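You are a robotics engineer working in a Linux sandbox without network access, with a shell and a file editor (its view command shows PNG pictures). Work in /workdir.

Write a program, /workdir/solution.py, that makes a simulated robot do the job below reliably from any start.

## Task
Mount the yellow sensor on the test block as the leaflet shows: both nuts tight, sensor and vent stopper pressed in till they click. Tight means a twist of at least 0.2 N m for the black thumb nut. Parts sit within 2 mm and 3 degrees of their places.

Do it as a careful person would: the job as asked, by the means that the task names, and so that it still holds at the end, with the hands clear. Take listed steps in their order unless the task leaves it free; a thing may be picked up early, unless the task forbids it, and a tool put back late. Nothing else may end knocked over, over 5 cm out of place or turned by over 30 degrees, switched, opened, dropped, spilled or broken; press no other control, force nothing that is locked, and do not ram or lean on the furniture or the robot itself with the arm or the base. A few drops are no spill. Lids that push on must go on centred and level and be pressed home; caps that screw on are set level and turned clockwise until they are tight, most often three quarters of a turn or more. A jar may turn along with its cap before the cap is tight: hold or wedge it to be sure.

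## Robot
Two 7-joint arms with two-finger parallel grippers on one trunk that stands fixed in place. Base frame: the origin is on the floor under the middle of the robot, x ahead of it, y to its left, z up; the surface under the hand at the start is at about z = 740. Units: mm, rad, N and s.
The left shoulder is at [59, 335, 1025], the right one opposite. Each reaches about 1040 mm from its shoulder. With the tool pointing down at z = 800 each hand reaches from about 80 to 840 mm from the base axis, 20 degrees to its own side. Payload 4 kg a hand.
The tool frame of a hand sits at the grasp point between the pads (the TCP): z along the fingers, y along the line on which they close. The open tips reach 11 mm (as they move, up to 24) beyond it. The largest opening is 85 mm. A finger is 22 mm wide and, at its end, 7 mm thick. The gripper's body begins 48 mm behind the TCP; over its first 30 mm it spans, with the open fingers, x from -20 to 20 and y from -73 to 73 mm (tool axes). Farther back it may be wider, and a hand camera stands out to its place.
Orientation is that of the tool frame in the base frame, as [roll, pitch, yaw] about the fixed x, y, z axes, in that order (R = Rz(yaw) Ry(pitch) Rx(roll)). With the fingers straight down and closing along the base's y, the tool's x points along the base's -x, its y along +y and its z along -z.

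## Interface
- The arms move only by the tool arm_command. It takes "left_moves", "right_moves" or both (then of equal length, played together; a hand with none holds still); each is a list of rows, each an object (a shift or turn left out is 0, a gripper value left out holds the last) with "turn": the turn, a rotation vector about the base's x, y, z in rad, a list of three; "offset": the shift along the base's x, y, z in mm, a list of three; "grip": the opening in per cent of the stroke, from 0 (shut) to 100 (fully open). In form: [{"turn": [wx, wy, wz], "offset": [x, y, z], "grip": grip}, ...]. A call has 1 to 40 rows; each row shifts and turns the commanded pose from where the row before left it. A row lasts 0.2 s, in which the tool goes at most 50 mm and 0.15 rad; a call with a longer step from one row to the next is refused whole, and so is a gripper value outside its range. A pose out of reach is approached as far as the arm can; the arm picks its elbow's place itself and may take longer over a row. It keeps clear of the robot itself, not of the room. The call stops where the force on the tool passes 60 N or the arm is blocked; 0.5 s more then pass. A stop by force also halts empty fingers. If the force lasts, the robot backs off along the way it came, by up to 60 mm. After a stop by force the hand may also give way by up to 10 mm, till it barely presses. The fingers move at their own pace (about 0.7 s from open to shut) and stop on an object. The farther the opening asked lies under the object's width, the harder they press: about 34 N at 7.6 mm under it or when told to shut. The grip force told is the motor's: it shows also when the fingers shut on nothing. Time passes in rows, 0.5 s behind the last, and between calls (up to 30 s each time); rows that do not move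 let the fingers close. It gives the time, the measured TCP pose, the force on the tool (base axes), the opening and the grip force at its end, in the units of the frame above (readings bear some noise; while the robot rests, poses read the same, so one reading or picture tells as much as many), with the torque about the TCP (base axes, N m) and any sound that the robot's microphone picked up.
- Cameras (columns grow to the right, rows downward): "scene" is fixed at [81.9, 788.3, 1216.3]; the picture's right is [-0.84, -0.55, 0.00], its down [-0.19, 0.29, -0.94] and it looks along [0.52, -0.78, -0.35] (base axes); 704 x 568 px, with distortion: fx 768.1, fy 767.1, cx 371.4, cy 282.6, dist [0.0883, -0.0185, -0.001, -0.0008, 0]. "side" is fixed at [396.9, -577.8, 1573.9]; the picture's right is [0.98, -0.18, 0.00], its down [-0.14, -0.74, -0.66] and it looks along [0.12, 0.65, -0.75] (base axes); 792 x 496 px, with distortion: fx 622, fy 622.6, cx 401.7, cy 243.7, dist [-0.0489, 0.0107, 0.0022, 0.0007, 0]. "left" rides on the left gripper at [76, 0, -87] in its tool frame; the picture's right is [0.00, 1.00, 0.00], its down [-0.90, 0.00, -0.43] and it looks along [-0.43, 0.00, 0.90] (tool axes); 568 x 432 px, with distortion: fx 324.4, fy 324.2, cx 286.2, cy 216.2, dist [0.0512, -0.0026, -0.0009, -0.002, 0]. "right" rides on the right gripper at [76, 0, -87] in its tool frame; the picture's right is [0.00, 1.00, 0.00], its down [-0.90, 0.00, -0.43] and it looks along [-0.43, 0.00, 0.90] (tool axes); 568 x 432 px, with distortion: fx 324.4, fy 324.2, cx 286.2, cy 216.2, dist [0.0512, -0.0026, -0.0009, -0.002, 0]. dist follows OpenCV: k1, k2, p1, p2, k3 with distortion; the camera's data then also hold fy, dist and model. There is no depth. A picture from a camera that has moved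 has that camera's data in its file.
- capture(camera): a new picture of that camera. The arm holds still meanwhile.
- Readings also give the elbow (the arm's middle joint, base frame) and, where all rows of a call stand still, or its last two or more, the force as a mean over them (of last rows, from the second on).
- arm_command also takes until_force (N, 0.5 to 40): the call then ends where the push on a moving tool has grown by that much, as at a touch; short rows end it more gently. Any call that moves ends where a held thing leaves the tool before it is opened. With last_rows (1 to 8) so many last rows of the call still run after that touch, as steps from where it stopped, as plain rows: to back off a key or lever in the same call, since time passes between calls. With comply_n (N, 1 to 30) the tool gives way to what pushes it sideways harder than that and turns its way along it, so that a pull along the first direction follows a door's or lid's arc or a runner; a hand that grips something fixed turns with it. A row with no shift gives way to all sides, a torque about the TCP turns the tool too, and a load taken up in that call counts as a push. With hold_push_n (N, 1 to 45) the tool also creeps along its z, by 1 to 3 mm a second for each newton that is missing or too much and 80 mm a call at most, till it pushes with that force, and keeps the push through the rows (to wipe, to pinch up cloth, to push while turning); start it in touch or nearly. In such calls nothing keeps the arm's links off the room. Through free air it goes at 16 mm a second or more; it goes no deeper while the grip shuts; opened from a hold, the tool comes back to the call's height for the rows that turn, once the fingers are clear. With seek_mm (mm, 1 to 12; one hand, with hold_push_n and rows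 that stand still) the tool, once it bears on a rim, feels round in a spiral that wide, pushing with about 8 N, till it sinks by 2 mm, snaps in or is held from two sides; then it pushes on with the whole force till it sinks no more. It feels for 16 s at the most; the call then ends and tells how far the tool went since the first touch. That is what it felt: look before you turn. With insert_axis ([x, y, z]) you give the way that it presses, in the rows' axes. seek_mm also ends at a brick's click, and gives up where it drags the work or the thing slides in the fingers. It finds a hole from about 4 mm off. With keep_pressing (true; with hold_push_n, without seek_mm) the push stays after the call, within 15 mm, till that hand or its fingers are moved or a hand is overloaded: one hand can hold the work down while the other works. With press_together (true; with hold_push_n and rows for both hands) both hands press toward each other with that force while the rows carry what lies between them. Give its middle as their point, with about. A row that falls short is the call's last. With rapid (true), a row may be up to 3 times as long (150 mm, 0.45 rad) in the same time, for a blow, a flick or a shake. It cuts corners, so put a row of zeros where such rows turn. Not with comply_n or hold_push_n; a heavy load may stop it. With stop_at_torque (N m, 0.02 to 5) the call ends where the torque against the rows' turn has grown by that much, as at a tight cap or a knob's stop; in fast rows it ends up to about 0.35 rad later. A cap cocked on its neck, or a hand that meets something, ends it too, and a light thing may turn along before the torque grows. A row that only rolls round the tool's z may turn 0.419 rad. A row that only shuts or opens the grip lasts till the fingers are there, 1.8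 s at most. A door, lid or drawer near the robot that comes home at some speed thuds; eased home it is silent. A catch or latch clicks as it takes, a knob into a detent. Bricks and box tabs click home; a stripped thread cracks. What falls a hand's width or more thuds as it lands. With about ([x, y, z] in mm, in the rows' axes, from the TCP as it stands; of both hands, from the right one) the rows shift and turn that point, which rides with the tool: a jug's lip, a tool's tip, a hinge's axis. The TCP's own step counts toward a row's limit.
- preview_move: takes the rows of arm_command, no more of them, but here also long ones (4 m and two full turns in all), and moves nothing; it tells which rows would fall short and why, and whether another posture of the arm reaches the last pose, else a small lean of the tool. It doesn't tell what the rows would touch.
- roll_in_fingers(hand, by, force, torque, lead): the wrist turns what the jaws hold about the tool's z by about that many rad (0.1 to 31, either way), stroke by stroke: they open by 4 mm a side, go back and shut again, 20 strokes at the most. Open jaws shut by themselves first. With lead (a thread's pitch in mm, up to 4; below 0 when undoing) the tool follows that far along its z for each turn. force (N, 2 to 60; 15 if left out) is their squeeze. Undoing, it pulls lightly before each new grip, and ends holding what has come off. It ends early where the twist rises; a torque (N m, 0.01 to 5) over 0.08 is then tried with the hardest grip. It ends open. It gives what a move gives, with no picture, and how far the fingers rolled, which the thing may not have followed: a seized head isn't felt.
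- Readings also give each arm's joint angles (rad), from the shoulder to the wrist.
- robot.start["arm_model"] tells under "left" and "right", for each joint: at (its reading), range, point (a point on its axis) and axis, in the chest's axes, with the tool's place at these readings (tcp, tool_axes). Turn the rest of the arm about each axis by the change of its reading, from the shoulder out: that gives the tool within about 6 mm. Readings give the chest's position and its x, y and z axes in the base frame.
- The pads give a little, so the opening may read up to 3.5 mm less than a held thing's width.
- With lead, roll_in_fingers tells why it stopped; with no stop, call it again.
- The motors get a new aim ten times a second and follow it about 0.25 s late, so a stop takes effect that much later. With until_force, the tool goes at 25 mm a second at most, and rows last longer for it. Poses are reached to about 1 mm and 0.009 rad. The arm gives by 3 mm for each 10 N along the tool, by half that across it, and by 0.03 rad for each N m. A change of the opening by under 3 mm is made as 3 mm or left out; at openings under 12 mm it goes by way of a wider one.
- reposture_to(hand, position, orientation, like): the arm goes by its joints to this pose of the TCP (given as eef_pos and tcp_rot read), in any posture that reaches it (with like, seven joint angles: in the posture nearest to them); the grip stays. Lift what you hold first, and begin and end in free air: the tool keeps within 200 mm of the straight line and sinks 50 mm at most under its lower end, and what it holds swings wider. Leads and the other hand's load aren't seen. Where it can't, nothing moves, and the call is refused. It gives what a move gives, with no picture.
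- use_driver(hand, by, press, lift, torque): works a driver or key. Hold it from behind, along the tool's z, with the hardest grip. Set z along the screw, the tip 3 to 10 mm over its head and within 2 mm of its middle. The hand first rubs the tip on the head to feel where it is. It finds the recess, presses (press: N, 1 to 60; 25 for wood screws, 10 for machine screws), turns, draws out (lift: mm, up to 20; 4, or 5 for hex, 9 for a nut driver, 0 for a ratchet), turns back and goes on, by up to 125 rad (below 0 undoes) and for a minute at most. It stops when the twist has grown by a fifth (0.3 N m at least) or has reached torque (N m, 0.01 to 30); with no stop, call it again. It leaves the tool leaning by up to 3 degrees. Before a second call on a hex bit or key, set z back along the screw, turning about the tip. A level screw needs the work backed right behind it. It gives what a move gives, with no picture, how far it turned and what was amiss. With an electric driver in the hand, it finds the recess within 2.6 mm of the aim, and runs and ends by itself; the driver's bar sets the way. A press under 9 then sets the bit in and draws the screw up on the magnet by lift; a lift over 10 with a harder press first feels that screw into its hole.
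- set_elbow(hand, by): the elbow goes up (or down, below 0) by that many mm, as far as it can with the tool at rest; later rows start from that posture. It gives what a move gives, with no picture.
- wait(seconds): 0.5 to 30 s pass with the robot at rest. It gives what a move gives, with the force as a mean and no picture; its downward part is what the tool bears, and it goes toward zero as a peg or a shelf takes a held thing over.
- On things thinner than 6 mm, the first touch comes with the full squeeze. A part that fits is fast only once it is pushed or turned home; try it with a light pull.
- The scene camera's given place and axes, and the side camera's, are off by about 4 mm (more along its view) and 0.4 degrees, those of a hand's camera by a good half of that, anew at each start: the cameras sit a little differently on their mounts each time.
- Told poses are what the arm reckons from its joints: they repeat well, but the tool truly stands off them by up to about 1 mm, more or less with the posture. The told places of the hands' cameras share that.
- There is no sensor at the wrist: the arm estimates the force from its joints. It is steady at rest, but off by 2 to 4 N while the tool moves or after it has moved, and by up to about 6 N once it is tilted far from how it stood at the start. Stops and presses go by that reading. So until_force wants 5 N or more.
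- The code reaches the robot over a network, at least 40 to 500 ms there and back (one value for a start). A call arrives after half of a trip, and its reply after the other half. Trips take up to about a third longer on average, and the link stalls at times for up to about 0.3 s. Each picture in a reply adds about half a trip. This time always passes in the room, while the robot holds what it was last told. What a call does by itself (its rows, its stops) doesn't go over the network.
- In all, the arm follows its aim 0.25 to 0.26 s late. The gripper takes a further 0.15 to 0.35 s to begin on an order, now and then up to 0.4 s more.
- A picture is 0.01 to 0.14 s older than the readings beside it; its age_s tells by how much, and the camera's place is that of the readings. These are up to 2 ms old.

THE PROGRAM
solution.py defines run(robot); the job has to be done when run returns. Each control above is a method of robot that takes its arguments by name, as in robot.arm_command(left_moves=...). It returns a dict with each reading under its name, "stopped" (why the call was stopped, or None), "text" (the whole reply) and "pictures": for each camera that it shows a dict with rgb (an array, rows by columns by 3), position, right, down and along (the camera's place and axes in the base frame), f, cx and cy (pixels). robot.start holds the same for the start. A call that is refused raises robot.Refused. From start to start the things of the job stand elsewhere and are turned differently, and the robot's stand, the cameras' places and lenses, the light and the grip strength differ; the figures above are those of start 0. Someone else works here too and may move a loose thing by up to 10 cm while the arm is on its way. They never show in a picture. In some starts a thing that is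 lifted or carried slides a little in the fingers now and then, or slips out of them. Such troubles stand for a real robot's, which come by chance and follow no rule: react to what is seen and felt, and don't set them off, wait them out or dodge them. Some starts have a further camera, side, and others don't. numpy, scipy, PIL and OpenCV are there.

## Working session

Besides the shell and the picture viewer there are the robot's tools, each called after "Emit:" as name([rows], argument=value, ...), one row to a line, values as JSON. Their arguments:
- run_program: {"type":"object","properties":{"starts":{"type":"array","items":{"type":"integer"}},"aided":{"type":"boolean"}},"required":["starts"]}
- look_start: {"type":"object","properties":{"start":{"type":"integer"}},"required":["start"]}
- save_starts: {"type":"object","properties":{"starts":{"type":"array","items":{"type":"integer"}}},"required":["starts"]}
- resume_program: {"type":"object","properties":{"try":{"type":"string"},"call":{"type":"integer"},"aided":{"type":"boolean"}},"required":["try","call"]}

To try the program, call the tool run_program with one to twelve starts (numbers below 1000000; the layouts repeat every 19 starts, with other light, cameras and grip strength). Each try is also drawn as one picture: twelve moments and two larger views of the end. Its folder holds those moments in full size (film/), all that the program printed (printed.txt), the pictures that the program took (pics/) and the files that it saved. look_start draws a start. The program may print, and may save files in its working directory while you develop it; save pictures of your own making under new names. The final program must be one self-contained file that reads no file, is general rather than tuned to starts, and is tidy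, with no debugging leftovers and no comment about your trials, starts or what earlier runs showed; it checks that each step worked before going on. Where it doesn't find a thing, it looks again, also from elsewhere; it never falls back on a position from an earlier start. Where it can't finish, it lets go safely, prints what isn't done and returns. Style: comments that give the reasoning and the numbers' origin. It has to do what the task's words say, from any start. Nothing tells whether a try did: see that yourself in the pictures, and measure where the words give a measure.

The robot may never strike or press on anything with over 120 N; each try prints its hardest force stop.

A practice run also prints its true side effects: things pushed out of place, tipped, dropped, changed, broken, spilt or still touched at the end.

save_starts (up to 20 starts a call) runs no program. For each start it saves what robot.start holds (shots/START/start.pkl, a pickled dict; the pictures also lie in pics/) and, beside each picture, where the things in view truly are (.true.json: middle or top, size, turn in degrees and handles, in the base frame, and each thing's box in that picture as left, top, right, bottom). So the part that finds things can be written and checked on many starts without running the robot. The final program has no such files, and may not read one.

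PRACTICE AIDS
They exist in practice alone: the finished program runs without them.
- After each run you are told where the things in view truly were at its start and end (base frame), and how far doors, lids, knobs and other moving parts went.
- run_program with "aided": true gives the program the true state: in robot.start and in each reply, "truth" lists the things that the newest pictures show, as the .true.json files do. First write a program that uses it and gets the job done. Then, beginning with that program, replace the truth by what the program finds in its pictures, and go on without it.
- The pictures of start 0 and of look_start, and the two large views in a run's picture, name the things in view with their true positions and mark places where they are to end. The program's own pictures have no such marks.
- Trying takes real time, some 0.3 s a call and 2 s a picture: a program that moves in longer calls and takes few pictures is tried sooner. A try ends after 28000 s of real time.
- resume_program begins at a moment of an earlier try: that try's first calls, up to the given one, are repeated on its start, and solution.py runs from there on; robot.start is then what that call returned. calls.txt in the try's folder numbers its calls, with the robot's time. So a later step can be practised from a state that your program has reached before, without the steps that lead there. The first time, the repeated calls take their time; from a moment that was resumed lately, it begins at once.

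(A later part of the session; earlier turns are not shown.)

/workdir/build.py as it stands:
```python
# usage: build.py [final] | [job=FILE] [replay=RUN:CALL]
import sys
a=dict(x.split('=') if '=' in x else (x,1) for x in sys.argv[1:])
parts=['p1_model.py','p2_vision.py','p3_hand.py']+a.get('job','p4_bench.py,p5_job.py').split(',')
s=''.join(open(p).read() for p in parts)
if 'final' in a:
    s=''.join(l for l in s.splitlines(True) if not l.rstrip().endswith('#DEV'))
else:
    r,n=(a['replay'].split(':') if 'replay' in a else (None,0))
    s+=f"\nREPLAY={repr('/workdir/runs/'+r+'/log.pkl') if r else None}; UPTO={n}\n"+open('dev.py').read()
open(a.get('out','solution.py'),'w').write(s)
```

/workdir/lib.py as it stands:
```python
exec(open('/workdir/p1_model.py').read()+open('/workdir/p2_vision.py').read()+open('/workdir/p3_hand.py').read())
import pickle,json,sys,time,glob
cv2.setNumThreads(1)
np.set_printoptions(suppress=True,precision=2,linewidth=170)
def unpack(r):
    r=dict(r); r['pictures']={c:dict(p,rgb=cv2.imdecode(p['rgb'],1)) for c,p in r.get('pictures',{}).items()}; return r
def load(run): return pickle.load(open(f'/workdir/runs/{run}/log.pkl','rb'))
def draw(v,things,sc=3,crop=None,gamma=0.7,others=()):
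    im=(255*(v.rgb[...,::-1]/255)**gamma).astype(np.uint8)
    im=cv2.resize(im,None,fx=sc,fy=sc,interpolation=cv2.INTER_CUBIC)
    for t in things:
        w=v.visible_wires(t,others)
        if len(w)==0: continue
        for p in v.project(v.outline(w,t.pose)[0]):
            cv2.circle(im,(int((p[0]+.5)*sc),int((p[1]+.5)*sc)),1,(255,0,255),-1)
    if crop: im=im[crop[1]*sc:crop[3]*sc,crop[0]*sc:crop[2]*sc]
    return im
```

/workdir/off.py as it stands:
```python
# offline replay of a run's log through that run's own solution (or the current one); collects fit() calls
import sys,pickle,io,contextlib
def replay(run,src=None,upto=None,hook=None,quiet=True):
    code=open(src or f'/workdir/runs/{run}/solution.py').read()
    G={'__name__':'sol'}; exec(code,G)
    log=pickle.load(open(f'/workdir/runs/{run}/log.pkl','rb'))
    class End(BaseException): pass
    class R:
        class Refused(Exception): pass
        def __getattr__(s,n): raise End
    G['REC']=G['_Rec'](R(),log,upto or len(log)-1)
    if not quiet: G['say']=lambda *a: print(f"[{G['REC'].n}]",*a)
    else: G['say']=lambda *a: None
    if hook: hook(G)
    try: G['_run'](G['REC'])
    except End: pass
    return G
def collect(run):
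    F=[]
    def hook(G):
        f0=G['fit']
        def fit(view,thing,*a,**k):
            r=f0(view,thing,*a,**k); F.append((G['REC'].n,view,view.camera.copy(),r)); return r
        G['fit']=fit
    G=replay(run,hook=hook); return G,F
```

```bash
cd /workdir; cut -c1-150 runs/015_start0/trace.txt
```

```text
[22] right calibrated 0.8544422366332122 [-0.14 -0.12  0.  ] [-1.83  0.99 -0.4 ] block [629.01 115.34 774.2 ]
[31] left calibrated 0.819660762513917 [0.1  0.12 0.01] [ 1.15 -0.75  0.22] block [630.9  114.8  775.22]
[33] centring ring left 0.85 [493.1   48.73 748.19] 0.7 stage None [522.19   0.73  -0.  ]
[39]   in hand 0.5 [-0.72  0.01  1.52] free 0.55 2.3 w 49.7 true [ 0.7 -0.6  0.6]
[41]   lowered [-0.44 -0.17  0.79] [-3.3 -0.6  4.4]
[45]   sits 0.74 [ 0.06  0.03 -1.26] [-0.18 -0.5   0.  ] (631,130,776 y-57 t0)
[47] adapter flange left 0.01 [674.45 326.28 747.26] 0.86 stage None [618.62   1.     0.25]
[53]   in hand 0.73 [-1.33  0.    0.44] free 0.79 1.4 w 22.8 true [ 0.8 -0.3  0.6]
[55]   lowered [ 0.61 -0.1  -0.7 ] [ 1.4 -0.4  1.2]
[59]   sits 0.7 [ 1.18  0.03 -0.44] [0.02 0.06 0.  ] (631,130,793 y-177 t0)
[61] claw clamp left 0.22 [418.84 -35.07 756.22] 0.92 stage None [520.19   0.73   0.93]
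[66] DROPPED claw clamp [428.16 -25.7  844.4 ] block [631. 115.] (358,-29,758 y-66 t127) (766,5,749 y-40 t0)
[69]   found claw clamp [374.28 -20.76 756.22] 0.67
[69]   then (373,-19,749 y-64 t180) (766,5,749 y-40 t0)
[71] claw clamp left 2.41 [767.25   3.57 756.22] 0.94 stage [ 530. -120.] [665.01   0.74   0.42]
[77]   in hand 0.95 [-1.36  0.01  0.17] free 0.95 0.7 w 29.9 true [ 0.7 -0.2  0.4]
[83] claw clamp left 0.22 [ 531.4  -120.44  756.21] 0.93 stage None [659.8    1.12   0.8 ]
[89]   in hand 0.74 [-0.45  0.04  0.42] free 0.74 0.3 w 29.9 true [ 0.9 -0.4  0.7]
[91]   lowered [-0.47  0.29  9.75] [0.2 0.5 1. ]
[92]   seek [-1.27 -0.21 -0.55] [0.7 1.3 0.4] it sank and bears again, or is held from
[96]   sits 0.96 [-0.08 -0.55 -0.46] [ 0.04  0.18 -0.34] (373,-19,749 y-64 t180) (629,167,783 y90 t0)
[98] claw clamp left 0.17 [374.25 -20.38 756.23] 0.67 stage None [480.02   0.64   0.28]
[103] DROPPED claw clamp [448.35  12.93 843.4 ] block [631. 115.] (370,-172,751 y-139 t6) (629,167,783 y90 t0)
[106]   then (372,-174,749 y-137 t0) (629,167,783 y90 t0)
[110]   found claw clamp [ 371.92 -173.78  756.21] 0.9
[112] claw clamp left 0.16 [ 371.69 -175.22  756.22] 0.93 stage None [601.28   0.94  -1.77]
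[118]   in hand 0.72 [-1.05 -0.05  0.89] free 0.78 1.5 w 29.9 true [ 1.2 -1.4  0.8]
[120]   lowered [-0.39 -0.62  9.06] [ 0.2 -1.3 -0.6]
[121]   seek [-1.69 -0.32 -0.44] [ 2.1 -0.8  1.1] it sank and bears again, or is held from
[125]   sits 0.95 [-0.03  0.57 -1.06] [-0.04 -0.47 -0.34] (629,95,783 y-90 t0) (629,167,783 y90 t0)
[128] thumb nut right 1.97 [ 770.95 -254.01  752.2 ] 0.76 stage [ 530. -160.] [679.97   1.08   0.46]
[133] DROPPED thumb nut [ 530.01 -160.52  776.25] block [631. 115.] (754,-143,748 y97 t0) (590,-185,748 y-44 t0)
[136]   found thumb nut [ 589.27 -184.56  752.19] 0.81
[136]   then (754,-143,748 y97 t0) (590,-185,748 y-44 t0)
[138] thumb nut right 1.62 [ 589.4  -184.44  752.2 ] 0.74 stage [ 530. -160.] [554.24   0.81   0.77]
[144]   in hand 0.67 [-0.33 -0.08 -0.34] free 0.67 -0.2 w 25.3 true [-1.2 -0.5 -0.1]
[151]   refit thumb nut 0.59 [ 2.47 -0.33  1.21]
[154] thumb nut right 1.98 [ 753.09 -142.78  752.2 ] 0.75 stage [470. -40.] [680.34   1.07   0.15]
[158]   PICK FAILED None 33.6 [-0.15  0.24 -0.74] (726,-228,748 y94 t0) (532,-160,748 y-46 t0)
[161]   refit thumb nut 0.11 [ 5.63  5.12 -0.  ]
[161]   found thumb nut [ 724.82 -228.38  752.2 ] 0.77
[163] thumb nut right 2.1 [ 725.21 -227.65  752.19] 0.77 stage [ 440. -240.] [671.53   1.15   1.61]
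[169]   in hand 0.73 [-0.74 -0.12  0.09] free 0.73 0.6 w 26.0 true [-0.5 -0.7  0.6]
[176]   refit thumb nut 0.52 [ 1.78 -0.37  1.21]
[178] thumb nut left 0.08 [ 532.72 -160.22  753.21] 0.66 stage None [687.56   1.23   1.63]
[184]   in hand 0.66 [-1.14 -0.04  1.51] free 0.65 0.1 w 26.0 true [1.6 0.7 0. ]
[186]   lowered [ 0.06 -0.19  2.05] [-2.   0.3  5.4]
[187]   seek [-0.54  0.61 -3.45] [-1.   0.7  0.9] it sank and bears again, or is held from
[188]   rolled 14.312  [ 0.2  0.1 -1.1] None (441,-240,748 y45 t0) (630,172,804 y-105 t0)
[190]   rolled 12.566  [ 0.6  0.8 -0.6] None (441,-240,748 y45 t0) (630,172,802 y-100 t0)
[192]   rolled 11.554 the twist at the wrist rose to [-0.1  0.3  1.3] None (441,-240,748 y45 t0) (630,172,800 y-40 t0)
[194]   rolled 0.035 the twist at the wrist rose to [-0.2  0.1  2.4] None (441,-240,748 y45 t0) (630,172,800 y-44 t0)
[197]   sits 0.73 [-0.14 -0.02 -0.69] [-0.35 -0.32  0.  ] (441,-240,748 y45 t0) (630,172,800 y-44 t0)
[199] thumb nut left 0.18 [ 441.78 -240.47  753.21] 0.61 stage None [693.41   1.26   0.47]
[205]   in hand 0.55 [-1.49  0.02  1.66] free 0.58 1.3 w 26.0 true [-0.2  0.4 -0.7]
[207]   lowered [ 0.34 -0.99  2.83] [-1.9 -0.1  7.1]
[208]   seek [-2.16  1.51 -3.37] [ 1.5 -1.6  0.3] it sank and bears again, or is held from
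[209]   rolled 15.359  [-0.4  0.2 -2.1] None (630,88,804 y-72 t0) (630,172,800 y-44 t0)
[211]   rolled 15.708  [ 0.5 -0.8 -0.8] None (630,88,801 y112 t0) (630,172,800 y-44 t0)
[213]   rolled 6.946 the twist at the wrist rose to [ 0.3 -0.6  1.2] None (630,88,800 y54 t0) (630,172,800 y-44 t0)
[215]   rolled 0.035 the twist at the wrist rose to [ 0.1 -0.6  1.5] None (630,88,800 y54 t0) (630,172,800 y-44 t0)
[218]   sits 0.65 [-0.17  0.07 -0.69] [-0.58 -0.47  0.  ] (630,88,800 y54 t0) (630,172,800 y-44 t0)
[220] yellow sensor left 0.57 [506.73 145.37 757.41] 0.64 stage None [615.     1.37   0.45]
[226]   in hand 0.7 [ 0.07 -0.06  0.58] free 0.72 -0.4 w 32.0 true [ 0.9 -0.8  1.6]
[228]   lowered [-0.07  0.27  0.42] [0.4 0.1 6.1]
[232]   sits 0.77 [ 0.71 -0.19 -0.14] [-0.24  0.1  -0.  ] (631,130,833 y74 t0)
[235]   press 10 None [ 0.41 -0.47  0.68] [-0.2  0.1  9.6] (631,130,833 y74 t0)
[236]   press 24 snap [ 1.31 -0.37 -0.62] [-5.4  3.  24.9] (631,130,832 y73 t2)
[239]   refit vent stopper 0.54 [ 0.09 -0.47  0.  ]
[239] vent stopper left 1.81 [517.37 207.42 750.21] 0.54 stage None [468.51   0.77   0.8 ]
[245]   in hand 0.86 [ 1.66  0.06 -1.14] free 0.88 0.8 w 17.7 true [ 0.2 -1.1  1.8]
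[247]   lowered [-0.29 -1.04  7.83] [-2.5 -1.6  2.9]
[248]   seek [-2.69  0.86  1.43] [ 3.  -4.8 10.6] 
[252]   sits 0.84 [-0.29  0.19 -0.12] [ 0.04 -0.37  0.  ] (630,39,777 y-148 t0)
[255]   press 10 None [ 1.44 -0.52  0.43] [-1.4  0.8 11.1] (630,38,777 y-148 t1)
[256]   press 24 snap [ 1.24 -0.92 -0.77] [-6.8  3.3 24.2] (630,38,776 y-147 t1)
```

```bash
cd /workdir && ls && wc -l p*.py dev.py build.py lib.py off.py
```

```text
build.py
cal0.npy
cal1.py
cal13.npy
cal2.py
cal3.py
cal4.py
dev.py
geo.py
lib.py
mont.py
off.py
ortho0.py
p1_model.py
p2_vision.py
p3_hand.py
p4_bench.py
p5_job.py
pics
runs
shots
show_starts.py
solution.py
start0
t_det0.py
t_dims.py
t_pad.py
t_plan.py
truth_all.py
v
vis0.py
x_cal.py
x_survey.py
  265 p1_model.py
  277 p2_vision.py
  116 p3_hand.py
  285 p4_bench.py
  234 p5_job.py
   51 dev.py
   11 build.py
   17 lib.py
   25 off.py
 1281 total
```

```bash
cd /workdir && cat p1_model.py p2_vision.py
```

```text
"""Mount the yellow sensor on the test block, in the order of the leaflet.

Centring ring, adapter flange, two claw clamps, two thumb nuts, sensor, vent stopper.
Everything is found in the hand cameras' pictures: colour proposes a thing, then the edges of
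its model are fitted to the picture. Units are mm, rad and N; poses are 4 x 4 matrices.
"""
import collections
import functools
import itertools

import cv2
import numpy as np
from scipy.spatial.transform import Rotation

# ---------------------------------------------------------------------------- geometry

TABLE = 740.0                                   # from the robot's description
UP = np.array([0.0, 0.0, 1.0])
DOWN = np.diag([-1.0, 1.0, -1.0])               # tool axes with the fingers straight down
inv = np.linalg.inv
norm = np.linalg.norm


def turn(vector):
    return Rotation.from_rotvec(vector).as_matrix()


def turn_of(matrix):
    return Rotation.from_matrix(matrix[:3, :3]).as_rotvec()


def frame(axes=np.eye(3), at=(0, 0, 0)):
    pose = np.eye(4)
    pose[:3, :3], pose[:3, 3] = axes, at
    return pose


def shifted(pose, by):
    return frame(pose[:3, :3], pose[:3, 3] + by)


def apply(pose, points):
    return np.asarray(points) @ pose[:3, :3].T + pose[:3, 3]


def unit(vectors):
    return vectors / np.maximum(norm(vectors, axis=-1, keepdims=True), 1e-9)


def angle_between(a, b):
    return float(np.arccos(np.clip(unit(a) @ unit(b), -1, 1)))


def wrap(angle):
    return (angle + np.pi) % (2 * np.pi) - np.pi


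# A wire is a table of points with a tangent and a radius each. With radius 0 it is a sharp
# edge; otherwise it is the core of a round bar, whose outline depends on the point of view.

def arc(radius, z, centre=(0, 0), span=(0, 2 * np.pi), bar=0.0, count=40):
    a = span[0] + (span[1] - span[0]) * (np.arange(count) + 0.5) / count
    return np.c_[centre[0] + radius * np.cos(a), centre[1] + radius * np.sin(a), 0 * a + z,
                 -np.sin(a), np.cos(a), 0 * a, 0 * a + bar]


def line(a, b, count, bar=0.0):
    a, b = np.array(a, float), np.array(b, float)
    steps = (np.arange(count)[:, None] + 0.5) / count
    return np.c_[a + steps * (b - a), np.tile(unit(b - a), (count, 1)), np.full(count, bar)]


def rod(radius, z0, z1, count, centre=(0, 0)):
    return np.vstack([line((*centre, z0), (*centre, z1), count, s * radius) for s in (1, -1)])


def rectangle(hx, hy, corner):
    """The straight parts of a rounded rectangle at z = 0, a point every 5 mm."""
    x, y = hx - corner, hy - corner
    return np.vstack([line((s * hx, -y, 0), (s * hx, y, 0), int(y / 2.5)) for s in (1, -1)]
                     + [line((-x, s * hy, 0), (x, s * hy, 0), int(x / 2.5)) for s in (1, -1)])


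# A solid is a function that gives the distance of points from it (negative inside).

def outside(*excess):
    excess = np.stack(excess, -1)
    return norm(np.maximum(excess, 0), axis=-1) + np.minimum(excess.max(-1), 0)


def cylinder(radius, z0, z1, centre=(0, 0)):
    return lambda p: outside(np.hypot(p[..., 0] - centre[0], p[..., 1] - centre[1]) - radius,
                             np.abs(p[..., 2] - (z0 + z1) / 2) - (z1 - z0) / 2)


def cuboid(low, high):
    middle, half = np.add(low, high) / 2, np.subtract(high, low) / 2
    return lambda p: outside(*np.moveaxis(np.abs(p - middle) - half, -1, 0))


def union(*solids):
    return lambda p: np.minimum.reduce([solid(p) for solid in solids])


def without(solid, hollow):
    return lambda p: np.maximum(solid(p), -hollow(p))


# ---------------------------------------------------------------------------- the things

class Shape:
    """A kind of thing. All sizes were measured by fitting these models to close pictures.

    wires, solid  its edges and its body, in its own frame
    colour        the colour class (see View.colours) of the patch by which it is spotted
    middle        the middle of that patch, which is also the pivot of its pose
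    patch, halo   half sizes (or radii from..to) of the patch and of the bare table round it
    rest          the height of its origin when it rests on the table
    symmetric     turning it about its z changes nothing
    lying         it rests on its side, with its z level
    """

    def __init__(self, name, wires, solid, colour=None, middle=(0, 0, 0), patch=None, halo=None,
                 rest=0.0, symmetric=True, lying=False):
        self.name, self.wires, self.solid = name, np.vstack(wires), solid
        self.colour, self.middle = colour, np.array(middle, float)
        self.patch, self.halo, self.rest = patch, halo, rest
        self.symmetric, self.lying = symmetric, lying

    def cloud(self):
        """Points just under its surface, 3 mm apart."""
        low, high = self.wires[:, :3].min(0) - 42, self.wires[:, :3].max(0) + 42
        grid = np.mgrid[low[0]:high[0]:3, low[1]:high[1]:3, low[2]:high[2]:3].reshape(3, -1).T
        return grid[np.abs(self.solid(grid) + 1.4) < 1.6]

    def resting(self, xy, yaw, table):
        """Its pose on the table with the middle over xy."""
        axes = turn(yaw * UP) @ turn([0, np.pi / 2 if self.lying else 0, 0])
        origin = np.r_[xy[:2], 0] - axes @ self.middle
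        return frame(axes, [origin[0], origin[1], table + self.rest])


class Thing:
    def __init__(self, shape, pose, support=1.0):
        self.shape, self.pose, self.support = shape, pose, support

    @property
    def middle(self):
        return apply(self.pose, self.shape.middle)

    @property
    def cloud(self):
        return apply(self.pose, self.shape.cloud)

    def distance(self, points):
        return self.shape.solid(apply(inv(self.pose), points))

    def near(self, things, gap):
        """Those of the other things that come within about that gap of its middle."""
        return [thing for thing in things if thing is not self and thing.distance(self.middle) < gap]


# The block's frame lies in the middle of its top face, with y from the vent to the port.
PORT, VENT, STUDS = (0, 15), (0, -77), ((0, 57), (0, -27))
BLOCK = Shape(
    'test block',
    [rectangle(42, 105, 7), arc(21, 0, PORT), arc(5.2, 0, VENT, count=20)]
    + [rod(3, 3, 26, 8, stud) for stud in STUDS]
    + [arc(3, 29.2, stud, count=10) for stud in STUDS],
    union(cuboid((-42, -105, -34), (42, 105, 0)), cuboid((-52, -130, -34), (52, 130, -26)),
          cuboid((42, -9, -34), (72, 9, -6)), cuboid((70, -17, -34), (82, 17, 0)),    # pipe, cap
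          *[cylinder(3, 0, 29.2, stud) for stud in STUDS]),
    'grey', patch=(38, 100), halo=(75, 155), rest=34, symmetric=False)
STAND = Shape(
    'sensor stand', [rectangle(25, 55, 1), arc(7, 0, (0, 28), count=20), arc(5, 0, (0, -32), count=16)],
    cuboid((-25, -55, -22), (25, 55, 0)),
    'grey', patch=(21, 51), halo=(40, 70), rest=22, symmetric=False)
# Ring, flange, clamp and nut have their origin at the foot, under the middle of their hole.
RING = Shape(
    'centring ring',
    [arc(22.5, 5, bar=2.8, count=60), arc(22.5, 5, bar=-2.8, count=60), arc(17.4, 10), arc(19.4, 9.3)],
    union(lambda p: np.hypot(np.hypot(p[..., 0], p[..., 1]) - 22.5, p[..., 2] - 5) - 2.8,
          without(cylinder(19.4, 0, 9.3), cylinder(17.6, -9, 19))),
    'grey', (0, 0, 7), (18, 24), (29, 35))
FLANGE = Shape(
    'adapter flange',
    [arc(27.5, 6, count=70), arc(11.4, 30, count=30), arc(7.3, 30, count=20), rod(11.4, 15, 28, 5)],
    union(cylinder(27.5, 0, 6), cylinder(11.4, 6, 30)),
    'grey', (0, 0, 6), (13, 25), (33, 39))
CLAMP = Shape(                                  # x points to its hollow end, which faces the flange
    'claw clamp',
    [line((-11, -11, 18), (-11, 11, 18), 14), arc(3.5, 18, count=20),
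     arc(22, 18, (42.6, 0), (np.pi - 0.35, np.pi + 0.35), count=12)]
    + [line((-7, s * 15, 18), (18.5, s * 15, 18), 16) for s in (1, -1)]
    + [line((-7, s * 15, 0), (14, s * 15, 0), 8) for s in (1, -1)]
    + [arc(3, 18, (19.5, s * 12), (0, s * 1.5), count=4) for s in (1, -1)],
    without(cuboid((-11, -15, 0), (22.5, 15, 18)), cylinder(22, -9, 29, (42.6, 0))),
    'red', (5, 0, 15), (0, 12), (28, 34), symmetric=False)
NUT = Shape(
    'thumb nut', [arc(12.8, 15.7), arc(3.2, 16, count=16), arc(12.8, 5.3, count=24), rod(12.8, 6, 15, 4)],
    union(cylinder(12.8, 5.3, 15.7), cylinder(8, 0, 6)),
    'grey', (0, 0, 12), (0, 10), (19, 25))
# Sensor and stopper have their origin at the shoulder; the stem points along -z.
SENSOR = Shape(
    'yellow sensor',
    [rod(16.1, 2, 53, 18), arc(16, 0), arc(16.2, 15.8), arc(16.2, 41.8), arc(15.2, 55.6),
     rod(5.9, -12, -1, 6), arc(5, -16, count=14), rod(6.5, 57, 63, 3), arc(6.5, 63.7, count=14)],
    union(cylinder(16, 0, 54.8), cylinder(5.2, -16, 0), cylinder(6.5, 0, 63.7)),
    'yellow', (0, 0, 29), (0, 10), (26, 44), rest=16.2, lying=True)
STOPPER = Shape(
    'vent stopper',
    [rod(8.9, 1, 13, 10), arc(8.9, 0, count=30), arc(7.9, 16, count=30), rod(3.9, -9, -1, 7),
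     arc(3.2, -12, count=14)],
    union(cylinder(8.9, 0, 15), cylinder(3.3, -12, 0)),
    'green', (0, 0, 8), (0, 6), (17, 23), rest=9, lying=True)

# ---------------------------------------------------------------------------- the gripper

# The hand camera in the tool frame, as the pictures' own data give it.
CAMERA_MOUNT = frame([[0, -0.9028, -0.4301], [1, 0, 0], [0, -0.4301, 0.9028]], [75.7, 0, -87.7])
FULL_OPENING = 85.0


def tip_length(opening):
    """How far the tips reach beyond the TCP before they bear: 10.2 when open (their give of
    about 0.8 taken off), and more as they swing forward on their 57 mm links."""
    return 10.2 + np.sqrt(57.15 ** 2 - (opening / 2 - 5.2) ** 2) - 43.3


def finger_boxes(opening):
    """Pad, its backing and the links of both fingers, as (low, high) corners in the tool frame."""
    y, tip = opening / 2, tip_length(opening)
    boxes = [((-11, y, tip - 38), (11, y + 7, tip)), ((-10, y + 7, tip - 44), (10, y + 14, tip - 6)),
             ((-16, y, tip - 60), (16, y + 34, tip - 41)), ((-20, y, tip - 90), (20, 75, tip - 55))]
    return boxes + [((x0, -y1, z0), (x1, -y0, z1)) for (x0, y0, z0), (x1, y1, z1) in boxes]


# Palm, camera, the box opposite to it, the wrist's own camera housing, and the wrist.
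HAND_BOXES = [((-20, -40, -100), (20, 40, -47)), ((60, -16, -118), (100, 16, -81)),
              ((-56, -20, -122), (-30, 20, -82)), ((30, -50, -175), (82, 50, -135)),
              ((-42, -42, -310), (42, 42, -100))]


def box_points(low, high, spacing):
    """Points on the faces of a box."""
    axes = [np.linspace(a, b, int(np.ceil((b - a) / spacing)) + 1) for a, b in zip(low, high)]
    points = np.stack(np.meshgrid(*axes, indexing='ij'), -1).reshape(-1, 3)
    return points[(np.isclose(points, low) | np.isclose(points, high)).any(1)]


def finger_points(opening):
    return np.vstack([box_points(*box, 7 if k % 4 < 2 else 14)
                      for k, box in enumerate(finger_boxes(opening))])


HAND_POINTS = np.vstack([box_points(*box, 25) for box in HAND_BOXES])
# The edges of the open pads that stand out against the table in the hand's own picture
# (the mean over many camera mounts; the pads' corners are rounded).
OPEN_PADS = Shape(
    'open pads',
    [line(a * np.array([1, s, 1]), b * np.array([1, s, 1]), count) for s in (1, -1) for a, b, count in (
        ((11, 44.5, 9.75), (11, 48, 9.75), 6), ((8, 42.4, 9.75), (-7, 42.4, 9.75), 8),
        ((-11, 42.7, 7), (-11, 42.7, -20), 12), ((11, 49.1, 7), (11, 49.1, 3), 4))],
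    None)


# ---------------------------------------------------------------------------- pictures

def sample(image, pixels):
    pixels = pixels.astype(np.float32)
    return cv2.remap(image, pixels[..., 0], pixels[..., 1], cv2.INTER_LINEAR)


class View:
    """One picture of a hand camera. Its pose is steadier than the arm's readings (0.15 mm
    against 0.6 mm), so the tool's pose at that moment is taken from it, too."""

    def __init__(self, picture, opening, mount_error):
        self.lens = [picture[key] for key in ('f', 'fy', 'cx', 'cy', 'dist')]
        axes = np.array([picture['right'], picture['down'], picture['along']]).T
        self.told = frame(turn(turn_of(axes)), picture['position'])
        self.tool = self.told @ inv(CAMERA_MOUNT)
        self.camera = self.told @ mount_error
        self.rgb = picture['rgb'].astype(np.float32)
        smooth = cv2.GaussianBlur(self.rgb, (0, 0), 0.7)
        self.slope = [cv2.Sobel(smooth, -1, dx, 1 - dx, scale=1 / 8) for dx in (1, 0)]
        self.clear = np.zeros(self.rgb.shape[:2], np.uint8)      # where no finger is in the way
        self.clear[4:-4, 4:-4] = 1
        for box in finger_boxes(opening):
            pixels = self.project(apply(self.tool, box_points(*box, 100)))
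            hull = cv2.convexHull(np.clip(pixels, -2000, 2000).astype(np.int32))
            cv2.fillConvexPoly(self.clear, hull, 0)
        self.clear = cv2.erode(self.clear, np.ones((7, 7), np.uint8))
        self.colours = self.classify()

    def project(self, points, camera=None):
        fx, fy, cx, cy, (k1, k2, p1, p2, _) = self.lens
        local = apply(inv(self.camera if camera is None else camera), points)
        depth = np.maximum(local[..., 2], 1)
        x, y = local[..., 0] / depth, local[..., 1] / depth
        r2 = np.minimum(x * x + y * y, 2)       # the lens model holds only inside the picture
        gain = 1 + k1 * r2 + k2 * r2 * r2
        xy, xx, yy = np.clip(x * y, -2, 2), np.minimum(x * x, 2), np.minimum(y * y, 2)
        return np.stack([fx * (x * gain + 2 * p1 * xy + p2 * (r2 + 2 * xx)) + cx,
                         fy * (y * gain + p1 * (r2 + 2 * yy) + 2 * p2 * xy) + cy], -1)

    def classify(self):
        """Colour classes from ratios of the channels, which shade and exposure leave alone.

        Greenness is about 0 on grey things, 0.06 to 0.25 on the table and over 0.33 on the
        stopper; warmth (red over blue, less the camera's cast) is over 1 on red and yellow.
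        """
        log = np.log(cv2.GaussianBlur(self.rgb, (0, 0), 1.0) + 4)
        green = log[..., 1] - (log[..., 0] + log[..., 2]) / 2
        warm = log[..., 0] - log[..., 2]
        table = (green > 0.06) & (green < 0.3) & (np.abs(warm) < 0.5)
        if table.any():
            warm = warm - np.median(warm[table])
        return {'table': table, 'grey': (green <= 0.06) & (warm < 0.6),
                'red': (warm > 0.6) & (green < 0), 'yellow': (warm > 0.6) & (green > 0.1),
                'green': (green >= 0.3) & (warm < 0.4)}

    def shows(self, points):
        return sample(self.clear, self.project(points).reshape(1, -1, 2))[0] > 0

    def cover(self, things):
        """The pixels that these things take up."""
        covered = np.zeros(self.clear.shape, np.uint8)
        for thing in things:
            columns, rows = np.round(self.project(thing.cloud)).astype(int).T
            inside = (columns >= 0) & (columns < covered.shape[1]) & (rows >= 0) & (rows < covered.shape[0])
            dots = np.zeros_like(covered)
            dots[rows[inside], columns[inside]] = 1
            size = 2 * int(3 * self.lens[0] / norm(thing.middle - self.camera[:3, 3]) + 1) + 1
            covered |= cv2.dilate(dots, np.ones((size, size), np.uint8))
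        return covered > 0

    def outline(self, wires, pose, camera=None):
        """The places and tangents, in the base frame, of the edges that these wires show."""
        points, tangents = apply(pose, wires[:, :3]), wires[:, 3:6] @ pose[:3, :3].T
        eye = (self.camera if camera is None else camera)[:3, 3]
        return points + wires[:, 6:] * unit(np.cross(tangents, eye - points)), tangents

    def visible_wires(self, thing, others=()):
        """The thing's wires that neither it, the other things nor the fingers hide."""
        wires = thing.shape.wires
        if thing.shape.solid is None:
            return wires
        points, _ = self.outline(wires, thing.pose)
        steps = np.r_[np.arange(1, 15, 1.0), np.arange(15, 90, 2.5)][:, None]
        rays = points[:, None] + unit(self.camera[:3, 3] - points)[:, None] * steps
        seen = self.shows(points) & (thing.distance(rays).min(1) > -0.25)
        for other in others:
            seen &= other.distance(rays).min(1) > 1
        return wires[seen]

    def normals(self, wires, pose):
        points, tangents = self.outline(wires, pose)
        pixels = self.project(points)
        along = unit(self.project(points + 0.1 * tangents) - pixels)
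        return pixels, along, along[:, ::-1] * [-1, 1]

    def contrast(self, pixels, normal):
        """Grey levels per pixel across the edge, for each colour; pixels is (edges, trials, 2)."""
        return (sample(self.slope[0], pixels) * normal[:, None, :1]
                + sample(self.slope[1], pixels) * normal[:, None, 1:])

    def find_edges(self, wires, pose, reach):
        """For each wire point the nearest strong edge across it: place, normal and weight."""
        pixels, along, normal = self.normals(wires, pose)
        offsets = np.arange(-reach, reach + 0.01, 0.25)
        across = pixels[:, None] + normal[:, None] * offsets[:, None]
        slope = sum(self.contrast(across + k * along[:, None], normal) for k in (-1, 0, 1))
        slope = cv2.GaussianBlur(norm(slope, axis=2) / 5.2, (7, 1), 1.5)
        peaks = np.zeros(slope.shape)
        peaks[:, 1:-1] = (slope[:, 1:-1] >= slope[:, :-2]) & (slope[:, 1:-1] > slope[:, 2:])
        merit = peaks * slope * np.exp(-0.5 * (offsets / (0.6 * reach)) ** 2)
        best = np.clip(merit.argmax(1), 1, len(offsets) - 2)
        a, b, c = (slope[np.arange(len(best)), best + k] for k in (-1, 0, 1))
        offset = offsets[best] + 0.25 * np.clip(0.5 * (a - c) / np.minimum(a - 2 * b + c, -1e-6), -1, 1)
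        strength = b * (merit.max(1) > 0)       # grain alone gives about 0.5
        return pixels + normal * offset[:, None], normal, strength ** 2 / (strength ** 2 + 2.0 ** 2)


# ---------------------------------------------------------------------------- fitting

def solve(scene, spread, reaches):
    """Fit unknowns so that model edges fall on picture edges (robust Gauss-Newton).

    scene(x) lists (view, camera pose, thing, things that may hide it); spread is how far each
    unknown may be from 0; reaches are the search widths of the rounds, in pixels.
    Returns x and the support: the share of the visible edges that the pictures confirm.
    """
    spread = np.array(spread, float)
    z = np.zeros(len(spread))
    for reach in reaches:
        found = []
        for k, (view, camera, thing, others) in enumerate(scene(z * spread)):
            view.camera = camera
            wires = view.visible_wires(thing, others)
            if len(wires) >= 8:
                found.append((k, wires, *view.find_edges(wires, thing.pose, reach)))
        if not found:
            return z * spread, 0.0

        def misses(trial):
            rows, gaps = scene(trial * spread), []
            for k, wires, pixels, normal, _ in found:
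                view, camera, thing, _ = rows[k]
                points, _ = view.outline(wires, thing.pose, camera)
                gaps.append(((view.project(points, camera) - pixels) * normal).sum(1))
            return np.concatenate(gaps)

        trust = np.concatenate([row[4] for row in found])
        miss = misses(z)
        slopes = np.array([(misses(z + 1e-3 * e) - miss) / 1e-3 for e in np.eye(len(z))]).T
        step = np.zeros(len(z))
        for _ in range(8):
            weight = trust / (1 + ((miss + slopes @ step) / max(0.5, reach / 5)) ** 2)
            step = -np.linalg.solve(slopes.T @ (slopes * weight[:, None]) + np.eye(len(z)),
                                    slopes.T @ (weight * miss) + z)
        z = z + step
    return z * spread, float(np.mean(trust * np.exp(-0.5 * (misses(z) / 0.8) ** 2)))


def nudged(thing, x, axes=np.eye(3)):
    """The thing shifted by x[:3] and turned about its middle by x[3:], along the given axes."""
    rotation = turn(axes @ x[3:6]) @ thing.pose[:3, :3]
    return Thing(thing.shape, frame(rotation, thing.middle + axes @ x[:3] - rotation @ thing.shape.middle))


def fit(view, thing, spread, axes=np.eye(3), others=(), reaches=(4, 3, 2, 2)):
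    x, support = solve(lambda x: [(view, view.camera, nudged(thing, x, axes), others)], spread, reaches)
    fitted = nudged(thing, x, axes)
    fitted.support = support
    return fitted


def sweep(view, guesses, span):
    """Slide each guess over the table by up to span mm; return them with the best-matching first."""
    ranked = []
    for guess in guesses:
        wires = view.visible_wires(guess)
        if len(wires) < 20:
            continue
        pixel = norm(guess.middle - view.camera[:3, 3]) / view.lens[0]
        steps = np.linspace(-span, span, 2 * int(min(span / (1.5 * pixel), 10)) + 3)
        shifts = np.array([(x, y, 0) for x in steps for y in steps])
        points, _ = view.outline(wires, guess.pose)
        slope = norm(view.contrast(view.project(points[:, None] + shifts), view.normals(wires, guess.pose)[2]), axis=2)
        merit = (slope / (slope + 8)).mean(0)
        ranked.append(Thing(guess.shape, shifted(guess.pose, shifts[merit.argmax()]), merit.max()))
    return sorted(ranked, key=lambda thing: -thing.support)


def fit_resting(view, thing, others=()):
    """Refine a thing that rests on the table: free in x, y and yaw, nearly fixed otherwise."""
    return fit(view, thing, [5, 5, 0.1, 0.001, 0.001, 0.2], others=others)


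# ---------------------------------------------------------------------------- finding things

# The stretch of bench that the arms can work on, as a map with 2 mm cells.
CELL = 2.0
MAP = np.stack(np.meshgrid(np.arange(260, 1040, CELL), np.arange(-620, 620, CELL), indexing='ij'), -1)
# True things get a support of 0.6 to 0.95; a model laid on something else stays under 0.5.
SURE = 0.55


def from_above(view, masks, height):
    """Masks of the picture drawn onto the map at that height."""
    pixels = view.project(np.dstack([MAP, np.full(MAP.shape[:2], height)]))
    return [sample(mask.astype(np.float32), pixels) for mask in masks]


def stencils(shape, yaw):
    """Weights that average over the shape's patch and over its halo."""
    half = int((np.hypot(*shape.halo) if shape in (BLOCK, STAND) else shape.halo[1]) / CELL)
    x, y = np.mgrid[-half:half + 1, -half:half + 1] * CELL
    if shape in (BLOCK, STAND):
        u, v = np.abs(x * np.cos(yaw) + y * np.sin(yaw)), np.abs(y * np.cos(yaw) - x * np.sin(yaw))
        masks = [(u < shape.patch[0]) & (v < shape.patch[1]),
                 np.abs(np.maximum(u - shape.halo[0], v - shape.halo[1]) + 4) < 4]
    else:
        masks = [(np.hypot(x, y) >= low) & (np.hypot(x, y) <= high) for low, high in (shape.patch, shape.halo)]
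    return [(mask / mask.sum()).astype(np.float32) for mask in masks]


def spot(view, shape, table, known):
    """Places (x, y, yaw) where the shape's colour lies with bare table round it, best first."""
    open_to_view = (view.clear > 0) & ~view.cover(known)
    colour, bare, shown = from_above(
        view, (view.colours[shape.colour] & open_to_view, view.colours['table'] & open_to_view, open_to_view),
        shape.resting((0, 0), 0, table)[2] @ np.r_[shape.middle, 1])
    yaws = np.arange(0, np.pi, np.pi / 16) if shape in (BLOCK, STAND) else [0.0]
    merits = []
    for yaw in yaws:
        patch, halo = stencils(shape, yaw)
        filled, patch_shown, free, halo_shown = (
            cv2.filter2D(image, -1, kernel, borderType=cv2.BORDER_CONSTANT)
            for image, kernel in ((colour, patch), (shown, patch), (bare, halo), (shown, halo)))
        filled, free = filled / np.maximum(patch_shown, 0.8), free / np.maximum(halo_shown, 0.45)
        merits.append(np.where((filled > 0.55) & (free > 0.55), filled + free, 0))
    merit, places = np.max(merits, 0), []
    while merit.max() > 0 and len(places) < (2 if shape in (BLOCK, STAND) else 5):
        cell = np.unravel_index(merit.argmax(), merit.shape)
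        gap = norm(MAP - MAP[cell], axis=-1)
        places.append((*MAP[(merit > merit[cell] - 0.02) & (gap < 15)].mean(0),
                       yaws[np.argmax([m[cell] for m in merits])]))
        merit[gap < max(shape.patch[1], 22)] = 0
    return places


def settle(view, guesses, span, others):
    """The best fit near any of the guesses. Most things look much the same end for end (the
    block about its port), so the best one is tried that way round, too."""
    fits = [fit_resting(view, guess, others) for guess in sweep(view, guesses, span)[:3]]
    best = max(fits, key=lambda thing: thing.support, default=Thing(guesses[0].shape, guesses[0].pose, 0))
    if best.support > 0.3 and (best.shape.lying or not best.shape.symmetric):
        pivot = apply(best.pose, (*PORT, 0)) if best.shape is BLOCK else best.middle
        turned = Thing(best.shape, frame(turn(np.pi * UP), pivot) @ shifted(best.pose, -pivot))
        best = max([best] + [fit_resting(view, guess, others) for guess in sweep(view, [turned], 3)],
                   key=lambda thing: thing.support)
    return best


def detect(view, shape, table, known):
    """All things of that shape that rest on the table in this picture, apart from known ones."""
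    found = []
    for x, y, yaw in spot(view, shape, table, known):
        if shape in (BLOCK, STAND):
            yaws = yaw + np.radians(np.arange(-8, 9, 2))
        else:
            yaws = [0] if shape.symmetric and not shape.lying else np.radians(np.arange(0, 360, 10))
        guesses = [Thing(shape, shape.resting((x, y), a, table)) for a in yaws]
        if guesses[0].near(known + found, 6):
            continue
        best = settle(view, guesses, 14 if shape in (BLOCK, STAND) else 7, guesses[0].near(known + found, 60))
        if best.support > SURE and not best.near(known + found, 6):
            found.append(best)
    return found
```

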